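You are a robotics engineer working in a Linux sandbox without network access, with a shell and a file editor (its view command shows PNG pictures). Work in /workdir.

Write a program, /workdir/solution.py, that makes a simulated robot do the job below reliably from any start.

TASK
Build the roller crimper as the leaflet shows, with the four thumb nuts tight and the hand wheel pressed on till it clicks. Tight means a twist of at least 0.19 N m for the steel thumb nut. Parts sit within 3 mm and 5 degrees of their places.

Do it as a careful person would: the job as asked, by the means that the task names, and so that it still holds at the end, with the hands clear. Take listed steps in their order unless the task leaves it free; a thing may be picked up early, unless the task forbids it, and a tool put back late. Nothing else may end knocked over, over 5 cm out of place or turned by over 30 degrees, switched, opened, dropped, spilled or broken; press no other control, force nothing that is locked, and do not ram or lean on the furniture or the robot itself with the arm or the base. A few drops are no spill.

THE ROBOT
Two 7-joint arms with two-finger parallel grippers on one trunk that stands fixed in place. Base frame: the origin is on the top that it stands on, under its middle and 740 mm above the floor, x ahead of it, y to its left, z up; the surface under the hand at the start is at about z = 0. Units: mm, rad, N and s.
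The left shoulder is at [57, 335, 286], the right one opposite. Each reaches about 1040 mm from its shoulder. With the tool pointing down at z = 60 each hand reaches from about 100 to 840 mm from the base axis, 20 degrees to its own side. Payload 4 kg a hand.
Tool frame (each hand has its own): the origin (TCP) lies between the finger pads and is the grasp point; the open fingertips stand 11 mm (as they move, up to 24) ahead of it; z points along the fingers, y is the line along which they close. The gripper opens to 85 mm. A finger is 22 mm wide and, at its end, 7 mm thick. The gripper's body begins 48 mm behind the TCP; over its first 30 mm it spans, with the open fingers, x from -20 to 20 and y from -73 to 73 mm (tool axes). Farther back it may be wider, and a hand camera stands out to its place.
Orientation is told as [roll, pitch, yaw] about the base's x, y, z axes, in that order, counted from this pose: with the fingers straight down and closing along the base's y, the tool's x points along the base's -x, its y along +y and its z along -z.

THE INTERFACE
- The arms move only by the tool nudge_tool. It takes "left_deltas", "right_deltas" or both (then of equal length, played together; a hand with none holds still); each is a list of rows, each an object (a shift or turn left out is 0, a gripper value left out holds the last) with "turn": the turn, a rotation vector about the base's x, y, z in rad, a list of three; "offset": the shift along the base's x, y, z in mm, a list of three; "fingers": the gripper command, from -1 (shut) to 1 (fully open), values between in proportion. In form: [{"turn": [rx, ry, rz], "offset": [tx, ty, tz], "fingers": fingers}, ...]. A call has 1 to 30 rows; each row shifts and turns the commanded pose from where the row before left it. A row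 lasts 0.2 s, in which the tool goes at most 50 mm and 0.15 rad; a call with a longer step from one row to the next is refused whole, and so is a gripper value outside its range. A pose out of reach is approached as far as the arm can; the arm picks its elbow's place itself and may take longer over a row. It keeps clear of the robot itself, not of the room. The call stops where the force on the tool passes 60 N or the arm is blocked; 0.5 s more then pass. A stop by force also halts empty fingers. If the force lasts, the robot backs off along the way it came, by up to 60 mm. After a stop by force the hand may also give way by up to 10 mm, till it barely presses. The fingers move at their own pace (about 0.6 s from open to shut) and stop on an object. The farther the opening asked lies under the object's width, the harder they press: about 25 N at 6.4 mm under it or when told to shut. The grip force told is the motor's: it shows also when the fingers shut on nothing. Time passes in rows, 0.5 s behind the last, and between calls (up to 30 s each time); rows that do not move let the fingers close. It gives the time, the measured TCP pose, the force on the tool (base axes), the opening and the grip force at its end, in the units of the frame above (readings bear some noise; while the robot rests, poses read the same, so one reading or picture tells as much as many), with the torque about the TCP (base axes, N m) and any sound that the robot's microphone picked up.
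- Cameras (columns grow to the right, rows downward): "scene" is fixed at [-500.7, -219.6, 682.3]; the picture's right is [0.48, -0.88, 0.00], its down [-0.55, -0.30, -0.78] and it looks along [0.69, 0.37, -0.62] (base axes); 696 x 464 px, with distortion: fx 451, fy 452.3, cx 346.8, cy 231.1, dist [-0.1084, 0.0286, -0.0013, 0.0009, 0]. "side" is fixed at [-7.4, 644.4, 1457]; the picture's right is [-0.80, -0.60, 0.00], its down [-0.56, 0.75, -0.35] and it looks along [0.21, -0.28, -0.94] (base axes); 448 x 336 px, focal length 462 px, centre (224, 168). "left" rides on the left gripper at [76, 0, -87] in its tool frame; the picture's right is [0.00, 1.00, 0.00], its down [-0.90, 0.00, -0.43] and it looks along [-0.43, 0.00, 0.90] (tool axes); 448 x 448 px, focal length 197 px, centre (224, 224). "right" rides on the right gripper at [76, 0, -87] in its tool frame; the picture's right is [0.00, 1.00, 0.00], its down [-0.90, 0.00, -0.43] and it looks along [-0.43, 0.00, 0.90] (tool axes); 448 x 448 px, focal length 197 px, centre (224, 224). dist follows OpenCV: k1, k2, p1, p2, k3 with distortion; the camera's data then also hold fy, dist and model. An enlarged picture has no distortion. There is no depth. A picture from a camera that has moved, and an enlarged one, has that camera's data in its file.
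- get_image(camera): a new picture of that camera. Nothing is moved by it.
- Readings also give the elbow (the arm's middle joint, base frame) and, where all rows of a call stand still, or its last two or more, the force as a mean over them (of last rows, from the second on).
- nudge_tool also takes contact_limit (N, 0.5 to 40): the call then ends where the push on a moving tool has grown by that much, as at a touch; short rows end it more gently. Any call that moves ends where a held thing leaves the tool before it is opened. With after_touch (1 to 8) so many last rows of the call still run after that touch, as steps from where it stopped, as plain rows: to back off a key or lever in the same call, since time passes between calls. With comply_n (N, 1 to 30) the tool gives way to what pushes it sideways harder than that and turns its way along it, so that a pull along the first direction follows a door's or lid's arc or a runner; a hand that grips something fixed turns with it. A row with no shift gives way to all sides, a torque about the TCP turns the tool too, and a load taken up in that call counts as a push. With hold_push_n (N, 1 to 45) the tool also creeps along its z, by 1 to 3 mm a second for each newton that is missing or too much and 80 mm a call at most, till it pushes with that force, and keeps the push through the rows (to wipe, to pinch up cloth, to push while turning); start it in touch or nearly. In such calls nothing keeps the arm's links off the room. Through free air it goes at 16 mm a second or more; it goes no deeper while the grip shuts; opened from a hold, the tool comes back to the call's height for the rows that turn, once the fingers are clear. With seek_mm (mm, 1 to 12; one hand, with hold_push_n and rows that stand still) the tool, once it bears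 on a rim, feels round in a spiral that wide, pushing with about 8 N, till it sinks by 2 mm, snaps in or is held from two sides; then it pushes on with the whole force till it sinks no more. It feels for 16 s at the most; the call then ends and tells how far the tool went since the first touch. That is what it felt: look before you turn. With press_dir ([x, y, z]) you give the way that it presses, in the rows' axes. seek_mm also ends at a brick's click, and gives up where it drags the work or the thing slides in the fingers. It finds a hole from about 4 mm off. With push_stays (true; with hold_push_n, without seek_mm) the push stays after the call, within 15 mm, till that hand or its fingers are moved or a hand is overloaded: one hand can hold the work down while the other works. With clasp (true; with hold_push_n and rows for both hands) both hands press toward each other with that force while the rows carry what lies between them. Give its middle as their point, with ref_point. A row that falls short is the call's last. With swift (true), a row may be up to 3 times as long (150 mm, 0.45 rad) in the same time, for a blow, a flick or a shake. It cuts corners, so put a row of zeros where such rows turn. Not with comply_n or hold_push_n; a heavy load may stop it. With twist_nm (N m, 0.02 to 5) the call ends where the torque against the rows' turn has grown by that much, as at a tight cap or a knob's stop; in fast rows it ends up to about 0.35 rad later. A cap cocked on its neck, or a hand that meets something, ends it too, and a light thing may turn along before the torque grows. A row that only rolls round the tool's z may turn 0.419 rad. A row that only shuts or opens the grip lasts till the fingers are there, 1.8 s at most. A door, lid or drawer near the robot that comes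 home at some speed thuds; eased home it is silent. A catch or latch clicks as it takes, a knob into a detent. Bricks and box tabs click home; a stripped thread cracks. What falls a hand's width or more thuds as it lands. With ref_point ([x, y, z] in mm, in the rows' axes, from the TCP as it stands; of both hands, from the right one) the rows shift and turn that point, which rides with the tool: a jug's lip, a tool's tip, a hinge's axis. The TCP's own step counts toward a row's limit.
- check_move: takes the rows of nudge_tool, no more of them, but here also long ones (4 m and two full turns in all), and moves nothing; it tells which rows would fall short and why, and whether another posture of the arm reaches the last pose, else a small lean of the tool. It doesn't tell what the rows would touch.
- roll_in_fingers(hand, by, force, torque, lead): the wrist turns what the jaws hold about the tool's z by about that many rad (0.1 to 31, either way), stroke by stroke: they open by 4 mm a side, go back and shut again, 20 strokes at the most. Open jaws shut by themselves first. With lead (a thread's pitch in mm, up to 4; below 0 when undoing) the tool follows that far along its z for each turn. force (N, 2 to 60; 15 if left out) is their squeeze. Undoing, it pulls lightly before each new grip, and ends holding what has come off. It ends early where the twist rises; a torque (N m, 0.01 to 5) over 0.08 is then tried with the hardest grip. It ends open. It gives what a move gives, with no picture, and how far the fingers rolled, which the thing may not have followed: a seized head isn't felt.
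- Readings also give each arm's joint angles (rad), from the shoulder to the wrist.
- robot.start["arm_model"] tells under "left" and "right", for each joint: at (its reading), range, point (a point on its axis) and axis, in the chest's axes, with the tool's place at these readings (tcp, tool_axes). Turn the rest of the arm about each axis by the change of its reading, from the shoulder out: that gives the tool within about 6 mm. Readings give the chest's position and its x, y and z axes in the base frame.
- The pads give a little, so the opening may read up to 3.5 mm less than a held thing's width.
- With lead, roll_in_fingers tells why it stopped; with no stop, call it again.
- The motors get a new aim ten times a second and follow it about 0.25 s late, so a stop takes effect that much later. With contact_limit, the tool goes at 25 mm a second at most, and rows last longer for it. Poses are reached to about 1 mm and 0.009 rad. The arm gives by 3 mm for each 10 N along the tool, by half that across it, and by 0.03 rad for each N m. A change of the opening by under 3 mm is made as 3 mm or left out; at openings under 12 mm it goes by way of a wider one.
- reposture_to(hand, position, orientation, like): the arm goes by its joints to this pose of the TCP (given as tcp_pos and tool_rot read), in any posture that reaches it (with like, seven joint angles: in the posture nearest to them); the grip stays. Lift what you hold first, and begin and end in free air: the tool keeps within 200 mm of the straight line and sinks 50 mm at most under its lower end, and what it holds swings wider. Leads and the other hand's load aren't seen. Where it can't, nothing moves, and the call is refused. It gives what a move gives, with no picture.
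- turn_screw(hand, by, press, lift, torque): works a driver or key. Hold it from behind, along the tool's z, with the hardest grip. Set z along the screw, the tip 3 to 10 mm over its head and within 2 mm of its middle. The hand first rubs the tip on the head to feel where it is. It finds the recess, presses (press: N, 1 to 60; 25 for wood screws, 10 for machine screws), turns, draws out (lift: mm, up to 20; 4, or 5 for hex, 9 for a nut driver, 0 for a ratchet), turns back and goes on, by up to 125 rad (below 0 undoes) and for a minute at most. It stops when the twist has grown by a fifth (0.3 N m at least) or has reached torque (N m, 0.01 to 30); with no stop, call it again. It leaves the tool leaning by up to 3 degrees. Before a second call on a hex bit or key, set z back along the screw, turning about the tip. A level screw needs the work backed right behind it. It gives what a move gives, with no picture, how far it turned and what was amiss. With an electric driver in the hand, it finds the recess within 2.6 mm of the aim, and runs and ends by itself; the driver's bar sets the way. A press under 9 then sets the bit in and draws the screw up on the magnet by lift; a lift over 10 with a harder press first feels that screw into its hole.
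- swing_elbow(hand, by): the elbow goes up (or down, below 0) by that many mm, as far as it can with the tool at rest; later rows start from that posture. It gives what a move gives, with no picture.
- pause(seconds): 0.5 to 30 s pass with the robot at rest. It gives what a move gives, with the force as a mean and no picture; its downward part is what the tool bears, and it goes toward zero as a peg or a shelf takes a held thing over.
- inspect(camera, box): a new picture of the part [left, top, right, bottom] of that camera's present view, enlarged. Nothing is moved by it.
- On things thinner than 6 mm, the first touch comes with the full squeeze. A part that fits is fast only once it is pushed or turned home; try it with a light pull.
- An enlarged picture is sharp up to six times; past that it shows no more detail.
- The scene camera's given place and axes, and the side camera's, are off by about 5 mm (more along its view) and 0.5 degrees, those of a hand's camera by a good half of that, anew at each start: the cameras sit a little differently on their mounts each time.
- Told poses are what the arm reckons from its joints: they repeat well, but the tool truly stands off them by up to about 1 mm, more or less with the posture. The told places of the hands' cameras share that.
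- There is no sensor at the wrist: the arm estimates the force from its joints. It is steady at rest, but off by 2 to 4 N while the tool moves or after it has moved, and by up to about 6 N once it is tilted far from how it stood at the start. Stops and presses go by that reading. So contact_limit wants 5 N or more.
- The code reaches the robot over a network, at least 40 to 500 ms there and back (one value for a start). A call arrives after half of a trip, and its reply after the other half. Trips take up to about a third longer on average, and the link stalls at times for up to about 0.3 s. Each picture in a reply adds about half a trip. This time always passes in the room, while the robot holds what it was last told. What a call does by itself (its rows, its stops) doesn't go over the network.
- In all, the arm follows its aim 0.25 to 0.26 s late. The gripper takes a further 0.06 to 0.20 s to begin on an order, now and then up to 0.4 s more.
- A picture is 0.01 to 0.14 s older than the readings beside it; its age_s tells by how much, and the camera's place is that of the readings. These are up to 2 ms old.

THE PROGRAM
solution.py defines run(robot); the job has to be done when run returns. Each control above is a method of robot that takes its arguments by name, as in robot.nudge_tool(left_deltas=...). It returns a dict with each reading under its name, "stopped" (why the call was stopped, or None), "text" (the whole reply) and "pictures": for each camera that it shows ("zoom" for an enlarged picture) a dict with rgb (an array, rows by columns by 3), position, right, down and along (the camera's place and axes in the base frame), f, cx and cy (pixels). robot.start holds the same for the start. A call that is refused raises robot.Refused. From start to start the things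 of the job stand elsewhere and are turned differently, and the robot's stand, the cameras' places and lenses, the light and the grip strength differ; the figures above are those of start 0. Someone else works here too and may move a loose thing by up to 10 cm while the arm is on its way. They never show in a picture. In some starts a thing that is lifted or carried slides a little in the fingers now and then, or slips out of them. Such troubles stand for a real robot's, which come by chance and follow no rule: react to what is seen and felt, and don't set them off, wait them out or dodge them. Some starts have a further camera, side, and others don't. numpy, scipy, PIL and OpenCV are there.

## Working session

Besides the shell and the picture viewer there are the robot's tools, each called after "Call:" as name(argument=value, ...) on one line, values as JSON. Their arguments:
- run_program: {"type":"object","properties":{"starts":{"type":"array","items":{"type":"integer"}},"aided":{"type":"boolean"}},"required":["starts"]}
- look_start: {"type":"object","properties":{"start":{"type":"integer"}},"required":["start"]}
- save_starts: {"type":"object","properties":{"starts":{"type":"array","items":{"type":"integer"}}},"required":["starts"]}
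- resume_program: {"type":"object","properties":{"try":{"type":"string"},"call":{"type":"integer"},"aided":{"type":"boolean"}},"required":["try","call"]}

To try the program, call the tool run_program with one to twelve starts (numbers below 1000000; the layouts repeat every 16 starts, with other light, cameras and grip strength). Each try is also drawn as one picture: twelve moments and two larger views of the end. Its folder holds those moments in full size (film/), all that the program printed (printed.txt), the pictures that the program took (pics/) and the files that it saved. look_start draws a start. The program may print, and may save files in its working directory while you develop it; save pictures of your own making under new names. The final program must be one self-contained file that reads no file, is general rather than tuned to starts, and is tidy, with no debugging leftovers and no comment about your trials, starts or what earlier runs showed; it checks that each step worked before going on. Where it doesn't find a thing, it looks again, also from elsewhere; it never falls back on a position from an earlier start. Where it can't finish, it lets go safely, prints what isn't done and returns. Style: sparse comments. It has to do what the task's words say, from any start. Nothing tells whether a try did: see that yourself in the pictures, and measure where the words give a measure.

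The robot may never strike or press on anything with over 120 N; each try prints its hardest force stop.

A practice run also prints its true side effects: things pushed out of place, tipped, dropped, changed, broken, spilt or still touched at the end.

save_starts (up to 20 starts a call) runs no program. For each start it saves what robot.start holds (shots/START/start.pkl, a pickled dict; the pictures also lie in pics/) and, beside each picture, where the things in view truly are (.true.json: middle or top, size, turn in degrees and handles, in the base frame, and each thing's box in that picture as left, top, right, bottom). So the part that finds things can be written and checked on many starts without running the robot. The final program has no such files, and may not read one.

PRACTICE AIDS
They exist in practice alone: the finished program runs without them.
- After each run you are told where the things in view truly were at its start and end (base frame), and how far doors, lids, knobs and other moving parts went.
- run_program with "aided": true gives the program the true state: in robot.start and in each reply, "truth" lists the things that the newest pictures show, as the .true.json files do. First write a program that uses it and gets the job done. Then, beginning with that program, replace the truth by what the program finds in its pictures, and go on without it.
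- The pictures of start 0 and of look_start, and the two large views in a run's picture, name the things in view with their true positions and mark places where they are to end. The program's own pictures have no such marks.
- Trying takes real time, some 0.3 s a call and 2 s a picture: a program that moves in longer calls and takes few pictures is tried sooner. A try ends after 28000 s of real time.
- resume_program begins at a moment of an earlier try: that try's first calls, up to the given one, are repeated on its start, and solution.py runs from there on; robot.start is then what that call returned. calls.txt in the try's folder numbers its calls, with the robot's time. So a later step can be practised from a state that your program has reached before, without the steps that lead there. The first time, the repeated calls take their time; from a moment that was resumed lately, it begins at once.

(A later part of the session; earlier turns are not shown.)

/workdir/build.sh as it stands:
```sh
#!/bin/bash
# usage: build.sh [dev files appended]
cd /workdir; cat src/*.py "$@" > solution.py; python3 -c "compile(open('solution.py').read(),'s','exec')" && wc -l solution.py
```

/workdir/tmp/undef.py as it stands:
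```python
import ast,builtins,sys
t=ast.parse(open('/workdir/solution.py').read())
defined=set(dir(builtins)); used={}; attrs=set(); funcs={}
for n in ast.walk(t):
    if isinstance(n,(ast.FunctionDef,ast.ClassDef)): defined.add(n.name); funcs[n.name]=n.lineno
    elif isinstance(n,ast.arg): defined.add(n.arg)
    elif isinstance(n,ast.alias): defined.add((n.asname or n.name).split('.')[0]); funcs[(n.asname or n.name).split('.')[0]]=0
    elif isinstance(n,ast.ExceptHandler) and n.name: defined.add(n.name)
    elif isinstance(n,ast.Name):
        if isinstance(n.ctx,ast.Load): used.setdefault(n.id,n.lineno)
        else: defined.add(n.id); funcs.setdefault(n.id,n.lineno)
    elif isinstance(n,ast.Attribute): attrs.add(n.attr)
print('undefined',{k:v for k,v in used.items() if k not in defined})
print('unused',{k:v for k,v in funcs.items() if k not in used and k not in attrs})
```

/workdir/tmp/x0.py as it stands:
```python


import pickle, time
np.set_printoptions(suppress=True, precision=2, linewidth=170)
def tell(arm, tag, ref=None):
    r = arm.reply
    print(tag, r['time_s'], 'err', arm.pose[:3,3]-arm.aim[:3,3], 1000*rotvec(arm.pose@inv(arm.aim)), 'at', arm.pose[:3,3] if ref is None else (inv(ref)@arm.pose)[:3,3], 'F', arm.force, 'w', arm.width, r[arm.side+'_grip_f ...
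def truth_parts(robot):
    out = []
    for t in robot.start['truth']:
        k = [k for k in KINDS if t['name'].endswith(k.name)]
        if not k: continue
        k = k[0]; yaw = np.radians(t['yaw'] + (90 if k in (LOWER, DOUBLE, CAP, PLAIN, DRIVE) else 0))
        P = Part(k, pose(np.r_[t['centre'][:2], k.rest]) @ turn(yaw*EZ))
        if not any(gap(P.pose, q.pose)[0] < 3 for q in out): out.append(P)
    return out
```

```bash
cd /workdir && cat src/65_survey.py
```

```text
# ---------------------------------------------------------------- keeping track of the parts

SURE = .6


def strain(side, T):
    """How awkward a tool pose is for the arm; infinite out of reach."""
    q = joints(side, T)
    if not in_reach(q) or q[5] < .2:
        return np.inf
    return .2 * abs(q[6]) + 2 * max(abs(q[6]) - 1.5, 0) + 3 * max(q[3] - 2.25, .7 - q[3], 0) + max(abs(q[4]) - 1, 0)


class Survey(Bench):
    """Knows where the loose parts lie, and finds those that have gone astray."""

    @cached_property
    def cells(self):
        (x0, y0), (x1, y1) = self.edges
        cells = carry(self.plate, grid(np.arange(x0, x1, 25), np.arange(y0, y1, 25), [PLATE_TOP + 5]))
        return cells[self.on_table(cells)]

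    def on_table(self, points, beside=()):
        local = carry(inv(self.plate), points)
        low, high = self.edges
        inside = ((local[:, :2] > low + 20) & (local[:, :2] < high - 30)).all(1)
        inside[inside] = distance([*self.fixtures, *beside], points[inside] * [1, 1, 0]) > 3
        return inside

    def vacant(self, kind):
        return [seat for seat in SEATS[kind] if not any(
            part.kind is kind and gap(part.pose, self.plate @ seat)[0] < 5 for part in self.fitted)]

    def note(self, view):
        """Adds what the view shows to the list of loose parts."""
        found = [Part(kind, T, score * ramp(view.scale(T[:3, 3]), -.6, .6)) for kind in SEATS for score, T in
                 sightings(view, kind, lambda points: self.on_table(points, moved(self.plate, [SLAB])))]
        kept = []
        for part in sorted(self.loose + found, key=lambda part: -part.score):
            if sum(p.kind is part.kind for p in kept) < part.kind.count and not any(map(part.overlaps, kept)):
                kept.append(part)
        self.loose = kept

    def tour(self, interest, count=16):
        """Views of the table's cells, those of most interest first."""
        scenery, lookouts = self.scenery(), []
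        for arm, azimuth, radius, roll in itertools.product(self.arms, np.arange(-2.8, 2.9, .4), (260, 400, 540),
                                                            (-1.2, 0, 1.2)):
            T = perch(arm.side, azimuth, radius, 230, roll)
            if self.room(arm, [T], 85, scenery) > 30:
                local = carry(inv(T @ LENS), self.cells)
                seen = (np.abs(local[:, :2]).max(1) < 1.02 * local[:, 2]) & (local[:, 2] < 450)
                blind = self.fixtures + self.built()[len(PEGS):] + moved(T, fingers(85))
                seen[seen] = ~hidden(blind, (T @ LENS)[:3, 3], self.cells[seen], 12)
                lookouts.append((arm, T, seen))
        while count and lookouts:
            gains = [interest @ seen / (1500 + gap(T, arm.pose)[0]) for arm, T, seen in lookouts]
            arm, T, seen = lookouts.pop(int(np.argmax(gains)))
            if self.way(arm, T, alone=True):
                self.travel(arm, T, 85)
                yield self.look(arm)
                interest, count = np.where(seen, .15 * interest, interest), count - 1

    def take_stock(self):
        """Looks round until every part has been seen well."""
        tour = self.tour(np.exp(-(norm(self.cells - self.plate[:3, 3], axis=1) / 600) ** 2))
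        while sum(part.score > SURE for part in self.loose) < sum(kind.count for kind in SEATS):
            view = next(tour, None)
            if view is None:
                break
            self.note(view)
            trace(self, 'stock', view, None, None, [p.kind.name[:5] for p in self.loose if p.score <= SURE], len(self.loose))  #dbg

    def evidence(self, view, kind):
        """One for pixels that have this kind's colour and no known look-alike, minus one for the bare ground."""
        if kind.colour in ('steel', 'white', 'black'):
            alike, known = (PLAIN, DRIVE, NUT, DOUBLE, LOWER, WHEEL), moved(self.plate, PEGS)
        elif kind.colour in ('yellow', 'gold', 'wood'):
            alike = (DRIVE, TABLE, BUSH)
            known = moved(self.plate, MARKS) + [s for s in self.stands()[1:] if s is not self.cradles.get(kind)]
        else:
            alike, known = (kind, WHEEL), []
        parts = [part for part in self.fitted + self.loose if part.score > SURE]
        known += [solid for part in parts if part.kind in alike for solid in part.solids()]
        paint = view.colours['steel' if kind is DOUBLE else kind.colour] * view.free_of(known)
        bare = np.maximum(view.colours['table'], view.colours['green'])
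        bare *= view.free_of([solid for part in parts for solid in part.solids()])
        low, high = self.edges
        beyond = view.free_of(moved(self.plate, [box((*(low + high) / 2, 10), (*(high - low) / 2 - 15, 10))]))
        return (paint - bare * (1 - paint)) * view.clear * (1 - beyond)

    def patches(self, view, kind):
        """Lines of sight to the patches of colour that could be a stray part of this kind."""
        scale = view.scale(view.on_level(view.size[None] / 2, 0)[0])
        small, wide = (np.ones((int(mm * scale) + 2 | 1,) * 2, np.uint8) for mm in (1.5, .1 * kind.size[0]))
        mask = (self.evidence(view, kind) > .5).astype(np.uint8)
        mask = cv2.morphologyEx(cv2.morphologyEx(mask, cv2.MORPH_OPEN, small), cv2.MORPH_CLOSE, wide)
        stats, middles = (a[1:] for a in cv2.connectedComponentsWithStats(mask)[2:])
        points, rays = view.on_level(middles, kind.rest), []
        for (_, _, w, h, area), point, ray, on in zip(stats, points, view.rays(middles), self.on_table(points)):
            scale = view.scale(point)
            if on and area > max(.15 * kind.size[0] * min(kind.size) * scale ** 2, 10) and \
                    max(w, h) / scale < 2 * norm(kind.size) + 60:
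                rays.append((view.eye, ray))
        return rays

    def vantages(self, kind, point):
        """An arm and up to three poses from which its camera sees what lies round a point from different sides."""
        scenery, choices = self.scenery(), []
        blind = [solid for solid in scenery if distance([solid], point[None])[0] > 3]
        core = point + grid((-8, 8), (-8, 8), [8])
        rim = hull_points(rod(point, point + EZ, 20 + .6 * kind.size[0]))[::2]
        sights = unit(np.array([(0, -.35, 1), (0, -.8, 1), (.5, -.2, 1), (-.5, -.2, 1), (0, 0, 1)]))
        for arm in self.arms:
            options, chosen, total = [], [], 0
            for azimuth, tilt, sight, more in itertools.product(np.arange(12) * np.pi / 6, (0, .35, -.35), sights, (0, 80)):
                back = carry(LENS, (225 + .4 * kind.size[0] + more) * sight)
                T = shift(*point) @ turn(azimuth * EZ) @ DOWN @ turn(tilt * EY) @ shift(*-back)
                cost, eye = strain(arm.side, T) + 3 * abs(tilt) + more / 80, (T @ LENS)[:3, 3]
                if cost < np.inf and T[2, 3] > 100 and self.room(arm, [T], 85, scenery) > 28:
                    local = carry(inv(T @ LENS), rim)
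                    lost = hidden(moved(T, fingers(85)), eye, rim) | (np.abs(local[:, :2]).max(1) > 1.1 * local[:, 2])
                    options.append((cost + 10 * hidden(blind, eye, core).mean() + 10 * lost.mean(), T, unit(eye - point)))
            for _ in range(12):
                if options and len(chosen) < 3:
                    costs = [cost + sum(.4 * gap(T, S)[1] + 14 * max(.75 - norm(way - other), 0) for S, other in chosen)
                             for cost, T, way in options]
                    _, T, way = options.pop(int(np.argmin(costs)))
                    if self.way(arm, T, alone=True):
                        chosen, total = chosen + [(T, way)], total + min(costs) - 30
            choices.append((total + norm(arm.pose[:3, 3] - point) / 300, arm, [T for T, _ in chosen]))
        _, arm, poses = min(choices, key=lambda choice: choice[0])
        return arm, sorted(poses, key=lambda T: abs(joints(arm.side, T)[6] - arm.q[6]))

    def examine(self, kind, ray, height, source):
        """Looks from several sides at what lies on a line of sight; gives the part that fits it best, or None."""
        points, views = at_height(ray, np.arange(3., 140, 2)), []
        belief = -.004 * np.abs(points[:, 2] - height)
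        arm, poses = self.vantages(kind, at_height(ray, height))
        for T in poses:
            self.travel(arm, T, 85)
            view = self.look(arm)
            belief += view.sample(cv2.GaussianBlur(self.evidence(view, kind), (0, 0), 3), view.project(points))
            point = points[belief.argmax()]
            trace(self, 'wide', view, None, None, point, belief.max())  #dbg
            if views and belief.max() < -.3:
                return None
            if kind.size[0] < 100:
                view = self.look(arm, [rod(point - 15 * EZ, point + 15 * EZ, 22 + .8 * kind.size[0])])
            views.append(view)
        if len(views) < 2:
            return None
        snapshot(self, kind, views, point, source)  #dbg
        return self.identify(kind, views, point, source)

    def identify(self, kind, views, point, source):
        evidence = [self.evidence(view, kind) for view in views]
        for view in views:
            view.hide(self.built())
        ground = [TABLETOP, *moved(self.plate, [SLAB])] + [solid for part in self.fitted for solid in part.solids()]
        part = locate(views, evidence, kind, point, ground, source)
        if kind in (WHEEL, DRIVE) and sum(pointing(view, kind, part.pose) for view in views) < 0:
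            part.pose = part.pose @ turn(np.pi * EZ)
        for view in views:  #dbg
            trace(self, 'examine', view, kind, part.pose, part.score, part.info, part.pose[:3, 3], part.pose[2, :3], 'askew' * part.askew)  #dbg
        return part

    def suspects(self, kind, place):
        """Lines of sight along which a stray part may lie, each with its likely height."""
        def overviews():
            yield self.look(min(self.arms, key=lambda arm: norm(arm.pose[:3, 3] - place)))
            yield from itertools.islice(tour, 3)
            yield self.view('scene', self.robot.get_image(camera='scene')['pictures']['scene'])
            yield from tour

        def remoteness(ray):
            return norm((at_height(ray, kind.rest) - place)[:2])

        for seat in self.vacant(kind):
            point = carry(self.plate, seat[:3, 3])
            if norm((point - place)[:2]) < 20 and place[2] > point[2] - 5:
                yield (point, EZ), point[2]
        tour, far = self.tour(.02 + np.exp(-(norm((self.cells - place)[:, :2], axis=1) / 150) ** 2)), []
        for i, view in enumerate(overviews()):
            far += self.patches(view, kind)
            trace(self, 'overview', view, None, None, [at_height(ray, kind.rest)[:2].round().tolist() for ray in far])  #dbg
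            near = sorted((ray for ray in far if remoteness(ray) < 150 * (i + 1)), key=remoteness)
            far = [ray for ray in far if remoteness(ray) >= 150 * (i + 1)]
            yield from ((ray, kind.rest) for ray in near)

    def hunt(self, kind, place):
        """Finds a stray part however it lies, looking first round the place where it was last."""
        found, tried = [], []
        for ray, height in self.suspects(kind, place):
            point = at_height(ray, height)
            if sum(norm(point - other) < 20 + .2 * kind.size[0] for other in tried) < 2:
                tried.append(point)
                part = self.examine(kind, ray, height, place)
                if part and part.score > .4 and (part.score < SURE or norm((part.pose[:3, 3] - point)[:2]) > 70):
                    part = self.examine(kind, (part.pose[:3, 3], EZ), part.pose[2, 3], place) or part
                found += filter(None, [part])
                if len(tried) > 11 or any(part.score > SURE for part in found):
                    break
        best = max(found, key=lambda part: part.score, default=None)
        if not best or best.score < .35:
            raise Lost(f'the {kind.name} is not found')
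        best.score = 1. if best.score > SURE else .5
        self.loose = [part for part in self.loose
                      if not (part.overlaps(best) and (part.kind is kind or part.score < SURE))] + [best]
```

```bash
cd /workdir && cat src/70_handle.py
```

```text
# ---------------------------------------------------------------- taking and setting down

def lean(T):
    return np.arccos(np.clip(abs(T[2, 2]), 0, 1))


def over(T):
    return shift(z=20) @ T @ shift(z=-100)


def squared(grasp, ideal):
    """A part's pose in the tool's frame after the closing fingers have centred it and squared it to them."""
    return pose(grasp[:3, 3] * [1, 0, 1], (turn(rotvec(grasp @ inv(ideal)) * EY) @ ideal)[:3, :3])


@dataclass
class Plan:
    """A way to pick a part up; a useful one brings it to a seat or turns it toward upright."""
    cost: float
    arm: Arm
    part: Part
    grasp: np.ndarray
    span: float
    use: str
    useful: bool = False
    back: np.ndarray = None
    opening: float = 85

    @property
    def tool(self):
        return self.part.pose @ self.grasp

    @property
    def hover(self):
        return shift(*self.back) @ self.tool


class Handling(Survey):
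    """Picks parts up and knows how they lie in the hand."""

    def __init__(self, robot):
        super().__init__(robot)
        self.tried = []

    def afloat(self, T, widths):
        """Whether the hand at this pose is clear of the table, the plate and the cradles."""
        ground = [TABLETOP, *self.stands()]
        return min(spacing(ground, hand(round(width), corners=True), T) for width in widths) > .8

    def delivery(self, arm, kind, grasp, width, seats, least=.3):
        """The easiest way to bring a part, held so, to one of the seats: (cost, seat, spin) or None."""
        options, least, scenery = [], least + 4.5 * (kind is WHEEL), self.scenery()
        for seat, spin in itertools.product(seats, kind.symmetries()):
            T = self.plate @ seat @ spin @ grasp
            cost = strain(arm.side, T) + 3 * lean(T) if lean(T) < .65 and width < 60 else np.inf
            if cost < np.inf:
                options.append((cost + (strain(arm.side, facing(arm.side, T[:3, 3])) if kind is NUT else 0), seat, spin, T))
        for cost, seat, spin, T in sorted(options, key=lambda option: option[0])[:12]:
            poses = [shift(z=rise) @ T for rise in (0, 20, 45, STUD_TOP + 45 - seat[2, 3])]
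            if cost < np.inf and self.room(arm, poses, width + 6, scenery) > least:
                return cost, seat, spin
        return None

    def approach(self, plan, others):
        """Settles how far back the hand starts and how wide it opens; gives what that adds to the cost."""
        arm, body, rigid = plan.arm, beads(plan.part.solids()), self.fixtures + self.built()
        if self.room(arm, [plan.tool], plan.span + 4, others) < 1 or not self.afloat(plan.tool, [plan.span]):
            return np.inf
        for _ in range(4):
            if self.room(arm, [plan.hover], plan.span + 14, rigid) > 14 and spacing(rigid, body, shift(*plan.back)) > 12:
                break
            plan.back = 1.25 * plan.back
        steps = np.linspace(0, 1, int(norm(plan.back) / 25) + 2) ** 1.5
        poses = [shift(*k * plan.back) @ plan.tool for k in steps]
        if min(spacing(rigid, body, shift(*k * plan.back)) for k in steps) < min(spacing(rigid, body), 0) - 1.5:
            return np.inf
        for spare in (22, 14, 8, 4):
            plan.opening = min(plan.span + spare, 85)
            room = self.room(arm, poses, plan.opening, others) if self.afloat(plan.tool, [plan.opening]) else 0
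            if room > spare / 2:
                break
        if room < 1 or strain(arm.side, plan.hover) == np.inf:
            return np.inf
        shoulder = SHOULDERS[self.other(arm).side]
        return .3 * max(16 - room - spare / 2, 0) + .5 * max(14 - self.room(arm, poses, plan.span, self.fixtures), 0) + \
            .12 * max(70 - self.room(arm, [plan.tool, plan.hover], 40, [rod(shoulder, shoulder + 400 * EZ, 55)]), 0)

    def plan(self, part):
        """The best way to pick a part up, or None."""
        kind, options, best = part.kind, [], None
        threaded = spacing(self.built(), beads(part.solids())) < -1.5
        for (grasp, width, cost, use), arm in itertools.product(grasps(part), self.arms):
            plan = Plan(cost + 6 * (not part.upright and use != 'turn'), arm, part, grasp, width, use, use == 'turn')
            T = plan.tool
            plan.back = (EZ if threaded else -T[:3, 2]) * (125 if kind.size[0] > 100 else 82) / max(-T[2, 2], .7)
            plan.cost += strain(arm.side, T)
            if plan.cost < np.inf:
                apart = [gap(other, T) for side, other in self.tried if side == arm.side]
                plan.cost += 4 * sum(mm < 10 and angle < .3 for mm, angle in apart)
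                options.append(plan)
        others, seats = self.scenery(but=part), self.vacant(kind)
        for plan in sorted(options, key=lambda plan: plan.cost):
            if best and plan.cost > best.cost - .3:
                break
            plan.cost += self.approach(plan, others)
            if plan.cost < (best.cost if best else np.inf) and part.upright and plan.use == 'lift':
                way = self.delivery(plan.arm, kind, plan.grasp, plan.span, seats)
                plan.cost, plan.useful = plan.cost + (way[0] if way else 6), bool(way)
            if plan.cost < (best.cost if best else np.inf):
                best = plan
        return best

    def measure(self, arm, part):
        """A close look at a loose part; False if it is not where it was."""
        kind, margin = part.kind, 14 + .1 * part.kind.size[0]
        view = self.look(arm, part.solids(), margin)
        found = matches(view, kind, part.pose[:3, 3], margin, .2)[:1] if part.upright else []
        view.hide(self.built())
        yaws = np.arange(-4, 5) * 2 / kind.size[0]
        if part.upright:
            yaws = {WHEEL: np.arange(0, 2 * np.pi, .07), DRIVE: np.r_[yaws, yaws + np.pi], NUT: [0], BUSH: [0]}.get(kind, yaws)
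        poses = [about(T[:3, 3], turn(yaw * EZ)) @ T for T in [part.pose] + [T for _, T in found] for yaw in yaws]
        T = sweep([view], kind, poses, grid(np.arange(-7, 8), np.arange(-7, 8), [0]), 1)[0]
        spread = [3, 3, .5, .02, .02, .05] if part.askew else [5, 5, .01, 1e-4, 1e-4, .08 if len(yaws) > 1 else 1e-4]
        swept, kept = (fit([view], kind.outline, start, spread, 1.5) for start in (T, part.pose))
        T, share, _ = kept if part.score == 1 and not part.upright and kept.share > swept.share - .15 else swept
        if part.upright and (pointing(view, kind, T) if kind in (DRIVE, WHEEL) else T[:3, 0] @ part.pose[:3, 0]) < 0:
            T = T @ turn(np.pi * EZ)
        trace(self, 'fitted', view, kind, T, share, found and found[0][0], T[:3, 3] - part.pose[:3, 3])  #dbg
        if share < (.42 if part.score == 1 or (found and found[0][0] > .5) else .6):
            return False
        part.pose, part.score = T, 1.
        return True

    def take(self, plan):
        """Picks a part up from just above it; False if that did not work."""
        arm, part = plan.arm, plan.part
        arm.line(blend(plan.tool, plan.hover, .55), width=plan.opening)
        arm.aim = arm.pose
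        for limit in (7, 10):
            if gap(arm.pose, plan.tool)[0] > 3:
                arm.line(plan.tool, 4, contact_limit=limit)
        if gap(arm.pose, plan.tool)[0] > 3:
            return False
        arm.grip(0)
        tell(arm, 'shut')  #dbg
        if not -4 < arm.width - plan.span < (5 if part.askew else 2.5):
            arm.grip(plan.opening)
            return False
        if plan.use == 'drag':
            self.drag(plan)
            return False
        if part.kind.cradled:
            self.cradles.setdefault(part.kind, part.cradle())
        self.loose.remove(part)
        arm.part, arm.span = part, plan.span
        arm.grasp = squared(inv(arm.pose) @ part.pose, inv(plan.grasp))
        if part.kind is WHEEL and gap(part.pose, self.plate @ SEATS[WHEEL][0])[0] < 14:
            arm.line(shift(*25 * self.plate[:3, 0]) @ arm.aim, 4)
        arm.line(shift(z=12 if part.kind.cradled else 4) @ arm.aim, 6)
        return True

    def drag(self, plan):
        """Pulls a hemmed-in part, gripped by its end, toward the open."""
        def gain(way):
            room = self.room(arm, [shift(*k * way) @ arm.aim for k in (.5, 1)], plan.opening, others)
            return spacing(others + self.stands()[1:], body, shift(*way)) - 100 * (room < 0) - .1 * abs(way @ axis)

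        arm, others, axis = plan.arm, self.scenery(but=plan.part), plan.part.pose[:3, 0]
        body = beads(plan.part.solids())
        way = max((carry(turn(a * EZ), (40, 0, 4)) for a in np.arange(16) * np.pi / 8), key=gain)
        arm.line(shift(*way) @ arm.aim, 4, contact_limit=20)
        tell(arm, f'dragged {way}')  #dbg
        arm.grip(plan.opening)
        plan.part.pose = shift(*way) @ plan.part.pose

    def in_hand(self, arm):
        """Measures how the part lies in the fingers, where it may have slid."""
        kind, T, axes = arm.part.kind, arm.held, arm.pose[:3, :3].T
        view = self.look(arm, moved(T, kind.solids()), 12, of_load=True)
        spin = 1e-4 if kind.form == 'ring' else .015
        near = sweep([view], kind, [T], grid(np.arange(-4, 4.1, .5), (-.7, 0, .7), [0]) @ axes, .7)[0]
        near = fit([view], kind.outline, near, [2, 2, .6, .005, .01, spin], 1.5, T)
        tilted = [arm.pose @ turn(a * min(2 / kind.size[0], .05) * EY) @ arm.grasp for a in range(-8, 9)]
        slid = sweep([view], kind, tilted, grid(np.arange(-10, 11), [0], np.arange(-6, 11)) @ axes, 1)[0]
        slid = fit([view], kind.outline, slid, [2, 2, 2, .01, .03, spin], 1.5, T)
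        for tag, f in (('in hand', near), ('slid', slid)):  #dbg
            trace(self, tag, view, kind, f.pose, f.share, (inv(T) @ f.pose)[:3, 3], 1000 * rotvec(inv(T) @ f.pose))  #dbg
        best = slid if slid.share > near.share + .1 else near
        if best.share > .4:
            arm.grasp = inv(arm.pose) @ best.pose

    def fetch(self, kind):
        """Returns an arm that holds a part of this kind; one that has fallen or lies on the plate goes first."""
        def urgency(part):
            return 20 * (not part.upright or part.pose[2, 3] > kind.rest + 4) + 5 * min(part.score, .8)

        for _ in range(4):
            plans = list(filter(None, (self.plan(part) for part in self.loose if part.kind is kind)))
            if not plans:
                self.loose = [part for part in self.loose if part.kind is not kind]
                raise Lost(f'the {kind.name} is out of reach')
            plan = min(plans, key=lambda plan: plan.cost - urgency(plan.part))
            arm, part, hover = plan.arm, plan.part, plan.hover
            print('plan', kind.name, arm.side, part.pose[:3, 3].round(), round(plan.cost, 2), round(lean(plan.tool), 2), plan.opening, plan.use, plan.useful, plan.grasp[:3, 3].round())  #dbg
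            self.tried.append((arm.side, plan.tool))
            with self.visit(arm, hover, plan.tool, plan.opening):
                if not self.measure(arm, part):
                    break
                apart, angle = gap(plan.hover, hover)
                if apart < 8 and angle < .15:
                    if self.take(plan):
                        return arm
                    break
            self.tried.pop()
        self.loose.remove(part)
        raise Astray(f'the {kind.name} could not be picked up where it lay', part.pose[:3, 3])

    def free_places(self, arm):
        """Poses on the open table in which this arm can set its part down, the most helpful first."""
        def awkward(cell):
            reach = max(abs(norm((cell - shoulder)[:2]) - 430) for shoulder in SHOULDERS.values())
            return reach + .6 * norm(cell - self.plate[:3, 3])

        kind, scenery, body = arm.part.kind, self.scenery(), beads(arm.part.kind.solids())
        room = distance(scenery + self.stands(), self.cells)
        cells = [(awkward(cell) - min(gap, 110), cell) for cell, gap in zip(self.cells, room)
                 if gap > 40 + kind.half[0] / 2 and distance(self.fixtures, cell[None] + 90 * EZ)[0] > 80]
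        cells = [cell for _, cell in sorted(cells, key=lambda item: item[0])[:80:2]]
        ups = [kind.face(-(turn(tilt * EY) @ arm.grasp)[2, :3]) for tilt in (0, .6, -.6)]
        for up in sorted({tuple(up.round(3)): up for up in reversed(ups)}.values(),
                         key=lambda up: kind.turns(up) + (arm.grasp[2, :3] @ up) / 2):
            rest = kind.laid(np.eye(4), 0, up)
            for i, cell in enumerate(cells):
                places = [shift(*cell[:2]) @ turn(yaw * EZ) @ rest for yaw in np.arange(12) * np.pi / 6]
                places = [T for T in places if spacing(scenery + self.stands(), body, T) > 25]
                for place in sorted(places, key=lambda T: strain(arm.side, T @ inv(arm.grasp)))[i % 3:][:1]:
                    T = place @ inv(arm.grasp)
                    if strain(arm.side, T) < np.inf and self.afloat(shift(z=1.5) @ T, [arm.span]) and \
                            self.room(arm, [T, over(T)], arm.span + 10, scenery) > 12:
                        yield place

    def set_down(self, arm, place):
        goal = place @ inv(arm.grasp)
        with self.visit(arm, over(goal), goal):
            arm.line(shift(z=20) @ goal)
            for limit in (6, 9, 12):
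                if arm.pose[2, 3] > goal[2, 3] + 2.5:
                    arm.line(shift(z=-12) @ goal, 3, contact_limit=limit)
            tell(arm, f'set down {arm.pose[2, 3] - goal[2, 3]:.1f}')  #dbg
            sure = not arm.part.askew and abs(arm.pose[2, 3] - goal[2, 3]) < 4
            part = arm.let_go(12)
        if not sure:
            raise Astray(f'the {part.kind.name} needs a new look', place[:3, 3])
        self.loose.append(Part(part.kind, part.kind.tidy(place)))

    def pass_on(self, arm):
        """Sets the part down where a new grip helps it on, or else wherever there is room."""
        kind, places = arm.part.kind, []
        for place in itertools.islice(self.free_places(arm), 30):
            if self.way(arm, over(place @ inv(arm.grasp)), alone=True):
                places.append(place)
                plan = self.plan(Part(kind, kind.tidy(place)))
                if plan and plan.useful:
                    print('pass on', place[:3, 3], place[2, :3])  #dbg
                    return self.set_down(arm, place)
        if not places:
            raise Trouble(f'there is no place to put the {kind.name} down')
        self.set_down(arm, places[0])
```

```bash
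cd /workdir && cat src/80_job.py; echo ------; cat tmp/sim.py; echo -----; cat tmp/dbg.py tmp/x5.py tmp/quick.py tmp/drop.py tmp/x6.py
```

```text
# ---------------------------------------------------------------- the job

def entry(kind, seat):
    """How far above its seat a part is when it meets the studs, pins or grooves."""
    if kind.form == 'roller':
        return kind.half[1]
    return (PIN_TOP if kind in (TABLE, STOP) else STUD_TOP) - seat[2, 3] + kind.half[2]


class Job(Handling):

    def __init__(self, robot):
        super().__init__(robot)
        self.lead = None

    def sight_plate(self, arm):
        """The plate's pose as this hand's camera sees it from where it is."""
        view = self.look(arm, moved(self.plate, [SLAB]), 5)
        view.hide([solid for part in self.fitted + self.loose for solid in part.solids()])
        T, share, _ = fit([view], plate_outline, self.plate, [2, 2, .01, 1e-5, 1e-5, .01], 2.5)
        d = inv(self.plate) @ T  #dbg
        trace(self, 'plate', view, None, T, share, d[:2, 3], 1000 * rotvec(d)[2:])  #dbg
        return T if share > .5 else self.plate

    def insert(self, arm, target, height):
        """Lowers the held part onto its target; height is where it must find its way in."""
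        def left():
            return (inv(target) @ arm.held)[2, 3]

        def lower(limit):
            arm.line(shift(z=depth - 3 - left()) @ arm.aim, 3, contact_limit=limit)
            tell(arm, f'  on {(inv(target) @ arm.held)[:3, 3]}')  #dbg

        kind = arm.part.kind
        depth = height - 3.5 if kind is NUT else 2
        around = [(2 * np.cos(a), 2 * np.sin(a)) for a in np.arange(4) * np.pi / 2]
        for x, y in [(0, 0), *([(x, 0) for x in (2, -2, 4, -4)] if kind.form == 'roller' else around)]:
            goal = target @ shift(x, y) @ inv(arm.held) @ arm.aim
            arm.line(shift(z=height + 4) @ goal, 10)
            arm.line(shift(z=height - 8 if kind is NUT else -1.5) @ goal, 2 if kind is NUT else 4, contact_limit=8)
            tell(arm, f'insert {x:.1f} {y:.1f} left {(inv(target) @ arm.held)[:3, 3]}')  #dbg
            for _ in range(3):
                if left() > depth:
                    lower(12)
                before = left()
                if depth < before < height + 3:
                    arm.push(8, -EZ, seek_mm=2)
                    tell(arm, f'  seek {(inv(target) @ arm.held)[:3, 3]}')  #dbg
                if left() < depth + .5:
                    return
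                if left() > before - 1.5:
                    break
            arm.line(shift(z=height + 4 - left()) @ arm.aim, 10)
        raise Trouble(f'the {kind.name} does not go on')

    def tighten(self, arm, target, rise):
        """Runs down a nut that sits so far above its target, turns it as hard as the fingers can and tests it."""
        def roll(by, torque):
            nonlocal rolled
            grip = target @ shift(z=max(rise - rolled / (2 * np.pi), 0) + NUT.half[2] - NUT.bite + fingertip(NUT.size[0]))
            arm.line(facing(arm.side, grip[:3, 3], -1.3))
            arm.use('roll_in_fingers', by=by, force=20, torque=torque, lead=1)
            rolled += arm.reply['fingers rolled']
            if arm.reply['stopped'] or by < 7: print(f'   rolled {rolled:.1f} of {rise:.1f} q {arm.q}', torque, arm.reply['stopped'])  #dbg
            return 'torque' in (arm.reply['stopped'] or '')

        rolled = 0
        for _ in range(4):
            for _ in range(6 if rolled < 30 else 2):
                if roll(7.5, .3):
                    break
            roll(1.5, .45)
            if roll(1, .25) and rolled > 2 * np.pi * (rise - 3):
                return
        raise Astray('a thumb nut does not come tight', target[:3, 3])

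    def press_on(self, arm, target):
        """Slides the wheel over the drive roller's stub and presses until it clicks."""
        def left():
            return (inv(target) @ arm.held)[0, 3]

        out = target[:3, 0]
        goal = target @ inv(arm.held) @ arm.aim
        arm.line(shift(*17 * out) @ goal, 10)
        arm.line(shift(*-3 * out) @ goal, 2, contact_limit=7)
        tell(arm, f'wheel {(inv(target) @ arm.held)[:3, 3]}')  #dbg
        if left() > 6:
            arm.push(10, -out, seek_mm=5)
            tell(arm, f'seek {(inv(target) @ arm.held)[:3, 3]}')  #dbg
        for force in (15, 22, 30, 38):
            if 'heard' in arm.reply['text'] or left() > 8:
                break
            arm.push(force, -out, 8)
            tell(arm, f'press {force} {(inv(target) @ arm.held)[:3, 3]}')  #dbg
        if 'heard' not in arm.reply['text'] or left() > 8:
            arm.line(shift(*(20 - left()) * out) @ arm.aim, 4)
            raise Trouble('the hand wheel does not click on')
        # The press has taken up the roller's end play.
        arm.settle(shift(*2.2 * out) @ arm.pose)
        tell(arm, f'settled {(inv(target) @ arm.held)[:3, 3]}')  #dbg

    def seen_seated(self, arm, part):
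        kind = part.kind
        view = self.look(arm, part.solids(), 12)
        view.hide(self.built())
        T = sweep([view], kind, [part.pose], grid(*[np.arange(-4, 5)] * 2, [0]), 1)[0]
        T, share, _ = fit([view], kind.outline, T, [2, 2, 1, .01, .01, 1e-4 if kind.form == 'ring' else .02], 1.5)
        d = inv(part.pose) @ T  #dbg
        trace(self, 'confirm', view, kind, T, share, d[:3, 3], 1000 * rotvec(d))  #dbg
        return share > .45 and gap(T, part.pose)[0] < 6

    def claim(self, kind):
        """Takes care of a part that is found lying in a vacant seat; False if there is none."""
        for part, seat in itertools.product(self.loose, self.vacant(kind)):
            target = self.plate @ seat
            off = inv(target) @ part.pose
            rise = np.clip(off[2, 3], 0, entry(kind, seat)) if kind is NUT else 0
            if part.kind is kind and kind is not WHEEL and norm(off[:3, 3] - rise * EZ) < 3.5 and off[2, 2] > .98 and \
                    (kind.form == 'ring' or abs(off[0, 0]) > .99):
                print('claim', off[:3, 3])  #dbg
                self.loose.remove(part)
                if kind is NUT:
                    top = target[:3, 3] + 70 * EZ
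                    arm = min(self.arms, key=lambda arm: strain(arm.side, facing(arm.side, top)))
                    with self.visit(arm, facing(arm.side, top, -1.3), facing(arm.side, target[:3, 3]), 35):
                        self.tighten(arm, self.sight_plate(arm) @ seat, rise)
                self.fitted.append(Part(kind, target))
                return True
        return False

    def deliver(self, arm, seat, spin):
        """Brings the held part to a seat and fits it there."""
        kind = arm.part.kind
        goal = self.plate @ seat @ spin @ inv(arm.grasp)
        height, top = entry(kind, seat), STUD_TOP + 28 - seat[2, 3] + kind.half[2]
        if kind is WHEEL:
            height, goal = -4, shift(*24 * self.plate[:3, 0]) @ goal
        with self.visit(arm, shift(z=top) @ goal, goal):
            arm.line(shift(z=height + 12) @ goal, 20, rest=1)
            self.in_hand(arm)
            if not self.delivery(arm, kind, inv(arm.grasp), arm.span, [seat], -2):
                return
            target = self.sight_plate(arm) @ seat @ spin
            if kind is WHEEL:
                self.press_on(arm, target)
            else:
                self.insert(arm, target, height)
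            arm.let_go(10 if kind is NUT else 8)
            if kind is NUT:
                self.tighten(arm, target, (inv(target) @ arm.held)[2, 3])
        part = Part(kind, self.plate @ seat)
        if kind not in (NUT, WHEEL) and not self.seen_seated(arm, part):
            raise Astray(f'the {kind.name} is not seen in its seat', part.pose[:3, 3])
        self.fitted.append(part)

    def advance(self, kind):
        """Fits one part, or at least brings it a step nearer to that."""
        arm = next((arm for arm in self.arms if arm.part), None)
        if not arm:
            lead, self.lead = self.lead, None
            if lead is not None or not any(part.kind is kind for part in self.loose):
                self.hunt(kind, self.plate[:3, 3] if lead is None else lead)
            if self.claim(kind):
                return
            arm = self.fetch(kind)
        way = arm.part.upright and self.delivery(arm, kind, inv(arm.grasp), arm.span, self.vacant(kind))
        if way:
            self.deliver(arm, *way[1:])
        else:
            self.pass_on(arm)

    def step(self, kind):
        """Fills the seats of one kind of part."""
        losses = 0
        for _ in range(14 + 3 * kind.count):
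            if not self.vacant(kind):
                return
            try:
                mark(self, kind.name)  #dbg
                self.advance(kind)
            except (Trouble, self.robot.Refused) as trouble:
                print(f'Trying again: {trouble}.')
                self.lead = getattr(trouble, 'place', self.lead)
                losses += isinstance(trouble, Lost)
                if losses > 3:
                    break
        if self.vacant(kind):
            raise Trouble(f'the {kind.name} could not be fitted')

    def prepare(self):
        for view in self.get_bearings():
            self.note(view)
        for arm in self.arms:
            self.calibrate(arm)
        self.take_stock()

    def finish(self):
        """Sets down what is still held, and takes the hands well away from the work."""
        for arm in self.arms:
            try:
                if arm.part:
                    self.pass_on(arm)
                self.park(arm, self.built())
            except (Trouble, self.robot.Refused) as trouble:
                print(f'While finishing: {trouble}.')


def run(robot):
    job = Job(robot)
    try:
        job.prepare()
        for kind in SEATS:
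            job.step(kind)
        print('The roller crimper is built.')
    except (Trouble, robot.Refused) as trouble:
        undone = [kind.name for kind in SEATS if job.plate is None or job.vacant(kind)]
        print(f'Stopped: {trouble}. Not fitted: {", ".join(undone)}.')
    job.finish()
------
"""offline kinematic stand-in: python3 tmp/sim.py SEED start..."""
exec(open('/workdir/tmp/lib.py').read())
import os, io, contextlib
def tell(*a): pass
def trace(*a): pass
def mark(*a): pass
class Fake:
    Refused = ValueError
    def __init__(s, i):
        s.start = start(i); s.T = {}; s.w = {k: 85. for k in SHOULDERS}; s.t = 0; s.worst = {}; s.job = None; s.bad = []
        for k in SHOULDERS: s.T[k] = Arm(s, k).pose
    def reply(s):
        r = dict(stopped=None, text='', time_s=s.t)
        for k, T in s.T.items():
            q = joints(k, T); q = np.zeros(7) if q is None else q
            r.update({k+'_tcp_pos': T[:3,3], k+'_tool_rot': Rotation.from_matrix((T@DOWN)[:3,:3]).as_euler('xyz'), k+'_joint angles': q*JOINT_SIGNS[k], k+'_elbow': chain(k,q)[0], k+'_grip_width': s.w[k], k+'_wrist_force': [0,0,0]})
        return r
    def reposture_to(s, hand, position, orientation, like):
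        s.T[hand] = pose(position, Rotation.from_euler('xyz', orientation).as_matrix()) @ DOWN; return s.reply()
    def nudge_tool(s, left_deltas=None, right_deltas=None, **o):
        k = 'left' if left_deltas else 'right'; j = s.job; arm = j.arms[k == 'right']; qs = []
        for r in left_deltas or right_deltas:
            if arm.part and 'contact_limit' in o and min(hull_points(q)[:,2].min() for q in moved(s.T[k], arm.load())) < .5: return dict(s.reply(), stopped='touch')
            assert norm(r['offset']) <= 50 and norm(r['turn']) <= .15
            s.T[k] = pose(s.T[k][:3,3] + r['offset'], turn(r['turn'])[:3,:3] @ s.T[k][:3,:3]); s.t += .2
            if 'fingers' in r:
                s.w[k] = (r['fingers'] + 1) * 42.5
                if s.w[k] == 0:
                    p = min(j.loose, key=lambda p: gap(p.pose, s.T[k])[0]); s.w[k] = 2 * p.kind.depth(s.T[k][:3,1] @ p.pose[:3,:3])
            q = joints(k, s.T[k])
            if not j.perches['right']: continue
            if not in_reach(q): s.bad.append(('reach', k, s.T[k][:3,3].round().tolist()))
            else: qs.append(q)
        if qs:
            for name, obs in (('other', j.other(arm).solids()), ('fix', j.fixtures[:11] + j.walls)):
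                c = clearance(k, qs, beads(gripper(s.w[k])), obs); s.worst[name] = min(s.worst.get(name, 999), round(c))
                if c < 16 and name == 'other' and os.environ.get('V'): print(k, round(c), len(qs), [f.name for f in __import__('traceback').extract_stack()[-8:-2]], s.T[k][:3,3].round(), j.other(arm).pose[:3,3].round(), qs[-1].round(1), j.other(arm).q.round(1), file=sys.stderr)
        return s.reply()
class SimJob(Job):
    def measure(s, arm, part): return True
    def in_hand(s, arm): return True
    def seen_seated(s, arm, part): return True
    def sight_plate(s, arm): return s.plate
    def hunt(s, *a, **k): raise Lost('x')
    def insert(s, arm, target, height): arm.line(target @ inv(arm.grasp))
    def press_on(s, arm, target): arm.line(target @ inv(arm.grasp))
    def tighten(s, arm, target, rise): arm.line(facing(arm.side, arm.pose[:3,3], -1.3)); arm.line(facing(arm.side, arm.pose[:3,3], 1.4))
def world(i, seed):
    r = Fake(i); b = r.job = SimJob(r); f = f'/workdir/tmp/cache{i}.pkl'
    views = b.get_bearings()
    if not os.path.exists(f):
        for v in views: b.note(v)
        pickle.dump([(p.kind.name, p.pose, p.score) for p in b.loose], open(f, 'wb'))
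    seen = [Part(KN[n], T, c) for n, T, c in pickle.load(open(f, 'rb'))]
    b.loose = true_parts(i); rng = np.random.default_rng(seed)
    for p in b.loose:
        if p.kind is DRIVE: p.pose = p.pose @ turn(np.pi * EZ * (p.pose[:3,0] @ b.plate[:3,0] < 0))
    def free(p): return b.on_table(p.pose[None,:3,3])[0] and (distance(b.scenery(but=p) + b.stands()[:1], beads(p.solids())[:,:3]) - beads(p.solids())[:,3]).min() > 14 and max(norm(p.pose[:2,3]),0) < 800
    for p in sorted(seen, key=lambda p: -p.score):
        if p.score > .5 and sum(q.kind is p.kind for q in b.loose) < p.kind.count and free(p): b.loose.append(p)
    for kind in KINDS:
        while sum(q.kind is kind for q in b.loose) < kind.count:
            p = Part(kind, b.plate @ shift(rng.uniform(-100, 520), rng.uniform(-330, 150), kind.rest) @ turn(rng.uniform(0, 6.3) * EZ))
            if free(p): b.loose.append(p)
    if seed:
        for p in b.loose:
            old = p.pose
            for _ in range(20):
                a = rng.uniform(0, 6.3); p.pose = shift(*rng.uniform(20, 100) * np.array([np.cos(a), np.sin(a)])) @ old @ turn(rng.normal(0, .5) * EZ)
                if free(p) and rng.random() < .5: break
                p.pose = old
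    return r, b
if __name__ == '__main__':
  for i in map(int, sys.argv[2:]):
    t0 = time.time(); r, b = world(i, int(sys.argv[1])); out = io.StringIO(); res = 'ok'
    with contextlib.redirect_stdout(out):
        try: [b.step(k) for k in SEATS]; b.finish()
        except Trouble as e: res = 'FAIL ' + str(e)
    lines = out.getvalue().split('\n')
    print(i, res, 'time', round(time.time() - t0), 'robot', round(r.t), r.worst, r.bad[:2], 'relays', sum('pass on' in l for l in lines), 'tilts', [l.split(']')[1].split()[1] for l in lines if l.startswith('plan') and l.split(']')[1].split()[1] != '0.0'], flush=True)
    shown = set()
    for a, l in zip(lines, lines[1:]):
        if 'Trying' in l and l not in shown: shown.add(l); print('     ', a, '|', l)
-----


import pickle, time
np.set_printoptions(suppress=True, precision=2, linewidth=170)
LOG = []
def tell(arm, tag):
    r = arm.reply
    print('  ', tag, r['time_s'], 'err', (arm.pose[:3,3]-arm.aim[:3,3]).round(1), (1000*rotvec(arm.pose@inv(arm.aim))).round(), 'z', arm.pose[2,3], 'F', arm.force, 'w', arm.width, (r['stopped'] or '')[:110], [l for l in r['text'].split('\n') if not l.startswith(('left', 'right', 'chest', 'time', 'stopped'))] or '')
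def trace(b, tag, v, kind, T, *info):
    print('  ', tag, len(LOG), *[np.round(i, 2) if not isinstance(i, (str, list)) else i for i in info])
    png = None if LOG and getattr(v, 'logged', None) is not None else cv2.imencode('.png', v.rgb.astype(np.uint8))[1].tobytes()
    if png: v.logged = len(LOG)
    LOG.append(dict(tag=tag, kind=kind and kind.name, T=T, info=info, png=png, src=v.logged, view=dict(told=v.told, pose=v.pose, f=v.f, centre=v.centre, bulge=v.bulge, size=v.size, table=v.table, blind=list(v.blind))))
def dump(b):
    pickle.dump(LOG, open('log.pkl', 'wb'))
def state(b):
    return dict(plate=b.plate, edges=b.edges, fixtures=list(b.fixtures), walls=b.walls, perches=b.perches, cradles={k.name: s for k, s in b.cradles.items()}, tints=b.tints,
        arms=[(a.mount, a.part and pk(a.part), a.grasp, a.span, a.aim) for a in b.arms], lead=b.lead, mishaps=list(b.tried),
        loose=[pk(p) for p in b.loose], fitted=[pk(p) for p in b.fitted])
def pk(p): return p.kind.name, p.pose, p.score, p.askew
def unpk(t): return Part({k.name: k for k in SEATS}[t[0]], *t[1:])
def restore(b, s):
    K = {k.name: k for k in SEATS}
    b.plate, b.edges, b.fixtures, b.walls, b.tints = s['plate'], s['edges'], s['fixtures'], s['walls'], s['tints']
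    b.loose, b.fitted = ([unpk(t) for t in s[key]] for key in ('loose', 'fitted'))
    for a, (m, n, g, w, aim) in zip(b.arms, s['arms']):
        a.mount, a.part, a.grasp, a.span, a.aim = m, n and (Part(K[n], np.eye(4)) if isinstance(n, str) else unpk(n)), g, w, aim
    b.cradles = {K[n]: c for n, c in s.get('cradles', {}).items()}; b.perches = s['perches']; b.lead = s.get('lead'); b.tried = s.get('mishaps', [])
class Counted:
    def __init__(self, robot, n=0): self.robot, self.n, self.start, self.Refused = robot, n, robot.start, robot.Refused
    def __getattr__(self, name):
        def call(**k):
            self.n += 1
            return getattr(self.robot, name)(**k)
        return call
STATES = {}
def mark(b, tag):
    STATES[b.robot.n] = state(b); pickle.dump(STATES, open('states.pkl', 'wb')); print('##', tag, 'call', b.robot.n, 't', max(a.reply['time_s'] for a in b.arms))
CASES = []
def snapshot(b, kind, views, point, source):
    CASES.append(dict(kind=kind.name, state=state(b), point=point, source=source, truth=getattr(b.robot, 'truth', None), at=len(LOG),
        views=[dict(png=cv2.imencode('.png', v.rgb.astype(np.uint8))[1].tobytes(), told=v.told, pose=v.pose, f=v.f, centre=v.centre, bulge=v.bulge, size=v.size, table=v.table, blind=list(v.blind)) for v in views]))
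    pickle.dump(CASES, open('cases.pkl', 'wb'))


def logged(b, work):
    import contextlib, traceback
    with open('log.txt', 'w', buffering=1) as f, contextlib.redirect_stdout(f):
        try: work(); print('DONE')
        except Exception as e: traceback.print_exc(file=f); print('FAILED', repr(e))
    dump(b)
    L = open('log.txt').read().split('\n')
    print('\n'.join([l[:90] for l in L if l.startswith('Trying')][:4] + L[-2:-1]))
def run(robot):
    b = Job(Counted(robot))
    logged(b, lambda: (b.prepare(), [b.step(k) for k in SEATS], b.finish()))


Job.tighten = lambda self, arm, target, rise: None


_deliver = Job.deliver
def _dropping(self, arm, seat, spin):
    kind = arm.part.kind
    done = self.__dict__.setdefault('done', set(DONE))
    rng = np.random.default_rng(int(abs(self.robot.start['left_tcp_pos'][0] * 10)) + list(SEATS).index(kind) + SEED)
    if kind.name in done or rng.random() > CHANCE:
        return _deliver(self, arm, seat, spin)
    done.add(kind.name)
    mode = rng.choice(MODES)
    T = arm.aim
    if mode == 'plate':
        p = carry(self.plate, (rng.uniform(-130, 130), rng.uniform(-70, 70), 200 + kind.half[2]))
        self.travel(arm, facing(arm.side, p, rng.uniform(-1, 1)))
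    elif mode == 'seat':
        goal = self.plate @ seat @ spin @ inv(arm.grasp)
        self.travel(arm, shift(z=STUD_TOP + 28 - seat[2, 3] + kind.half[2]) @ goal)
        if kind is not WHEEL:
            self.in_hand(arm)
            goal = self.sight_plate(arm) @ seat @ spin @ inv(arm.grasp)
            arm.line(shift(*rng.normal(0, .7, 2), entry(kind, seat) + rng.uniform(3, 20)) @ goal)
    else:
        arm.line(shift(z=25) @ arm.aim)
    if mode != 'seat':
        T = arm.aim @ turn(np.r_[rng.uniform(-.6, .6), rng.uniform(-.7, .7) if kind.size[0] < 100 else rng.uniform(-.25, .25), 0])
        if self.room(arm, [T], 60, self.scenery()) > 10: arm.line(T)
    print('HARNESS lets go', kind.name, mode, arm.held[:3, 3])
    arm.let_go(14)
    raise Astray('let go ' + kind.name + ' ' + mode, arm.held[:3, 3])
Job.deliver = _dropping
DONE, SEED, CHANCE, MODES = (), 0, .5, ['lift', 'lift', 'plate', 'seat']


def run(robot):
    b = Job(Counted(robot, CALL)); restore(b, STATE)
    logged(b, lambda: ([b.step(k) for k in SEATS], b.finish()))
```

```bash
cd /workdir && ./build.sh && python3 tmp/undef.py; cat tmp/lib.py
```

```text
2043 solution.py
undefined {'snapshot': 1496, 'trace': 1683, 'tell': 1700, 'mark': 2004}
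unused {'run': 2033, '_': 1157}
import sys,time,glob; sys.path.insert(0,'/workdir/tmp')
from dev import *
exec(''.join(open(f).read() for f in sorted(glob.glob('/workdir/src/*.py'))))
np.set_printoptions(suppress=True,precision=2,linewidth=170)
def start(i): return pickle.load(open(f'/workdir/shots/{i}/start.pkl','rb'))
def truth(i):
    d={}
    for f in glob.glob(f'/workdir/shots/{i}/pics/*.true.json'):
        for t in json.load(open(f))['things']: d[(t['name'],tuple(t['centre']))]=t
    return list(d.values())
KINDS=list(SEATS); KN={k.name:k for k in KINDS}
def logview(e,mount=None):
    return View(e,e['tint'],e['mount'] if mount is None else mount,moved(e['tcp'],fingers(e['width'])))
def overlay(v,items,k=2,gamma=.7):
    im=cv2.resize((255*(np.clip(v.rgb,0,255)/255)**gamma).astype(np.uint8),None,fx=k,fy=k,interpolation=cv2.INTER_CUBIC)
    for outline,T,col in items:
        p=outline(carry(inv(T),v.eye)).placed(T,v)[0]
        for u in v.project(carry(T,p)): cv2.circle(im,tuple(np.round(((u+.5)*k-.5)*8).astype(int)),8,col,-1,cv2.LINE_AA,3)
    return im
def ol(kind): return lambda eye: part_outline(kind,eye)
class R: pass
def mkview(e):
    v=View.__new__(View); v.__dict__.update(e); v.rgb=v.rgb.astype(np.float32); v.maps={}; return v
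def true_parts(i):
    r=R(); r.start={'truth':truth(i)}; g=dict(globals()); exec(open('/workdir/tmp/x0.py').read(),g); return g['truth_parts'](r)
def survey(path):
    i=int(path.split('start')[1]); r=R(); r.start=start(i); b=Survey(r)
    b.plate,b.edges,b.fixtures,log=pickle.load(open(path+'/views.pkl','rb'))
    return i,b,[mkview(e) for e in log]
def boxes(im,v,parts,k=1,col=(255,0,255)):
    for p in parts:
        if v.sees(p.pose[None,:3,3])[0]:
            u=(v.project(hull_points(p.solids()[0]))*k).astype(np.int32); cv2.polylines(im,[cv2.convexHull(u)],True,col,1)
            cv2.putText(im,p.kind.name.split()[0][:3]+'%.2f'%p.score,tuple(map(int,u.max(0))),0,.35,(0,0,255))
    return im
def getlog(path):
    L=pickle.load(open(path+'/log.pkl','rb'))
    for e in L:
        e['v']=mkview(dict(e['view'],rgb=cv2.imdecode(np.frombuffer(L[e['src']]['png'],np.uint8),1)))
    return L
def label(im,t): cv2.putText(im,t,(4,14),0,.45,(255,0,255),1); return im
def cmap(v,c): return np.repeat((255*v.colours[c]*(.5+.5*v.clear))[...,None],3,2).astype(np.uint8)
```

```bash
cd /workdir && (timeout 550 python3 tmp/sim.py 0 0 1 2 3 > tmp/s1.txt 2>&1 &  timeout 550 python3 tmp/sim.py 0 6 7 8 15 > tmp/s2.txt 2>&1; wait); cat tmp/s1.txt tmp/s2.txt
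```

```text
Traceback (most recent call last):
  File "/workdir/tmp/sim.py", line 77, in <module>
    try: [b.step(k) for k in SEATS]; b.finish()
          ~~~~~~^^^
  File "<string>", line 2005, in step
  File "<string>", line 1990, in advance
  File "<string>", line 1753, in fetch
  File "<string>", line 1753, in <genexpr>
  File "<string>", line 1646, in plan
  File "<string>", line 441, in grasps
TypeError: can't multiply sequence by non-int of type 'numpy.bool'
Traceback (most recent call last):
  File "/workdir/tmp/sim.py", line 77, in <module>
    try: [b.step(k) for k in SEATS]; b.finish()
          ~~~~~~^^^
  File "<string>", line 2005, in step
  File "<string>", line 1990, in advance
  File "<string>", line 1753, in fetch
  File "<string>", line 1753, in <genexpr>
  File "<string>", line 1646, in plan
  File "<string>", line 441, in grasps
TypeError: can't multiply sequence by non-int of type 'numpy.bool'
```

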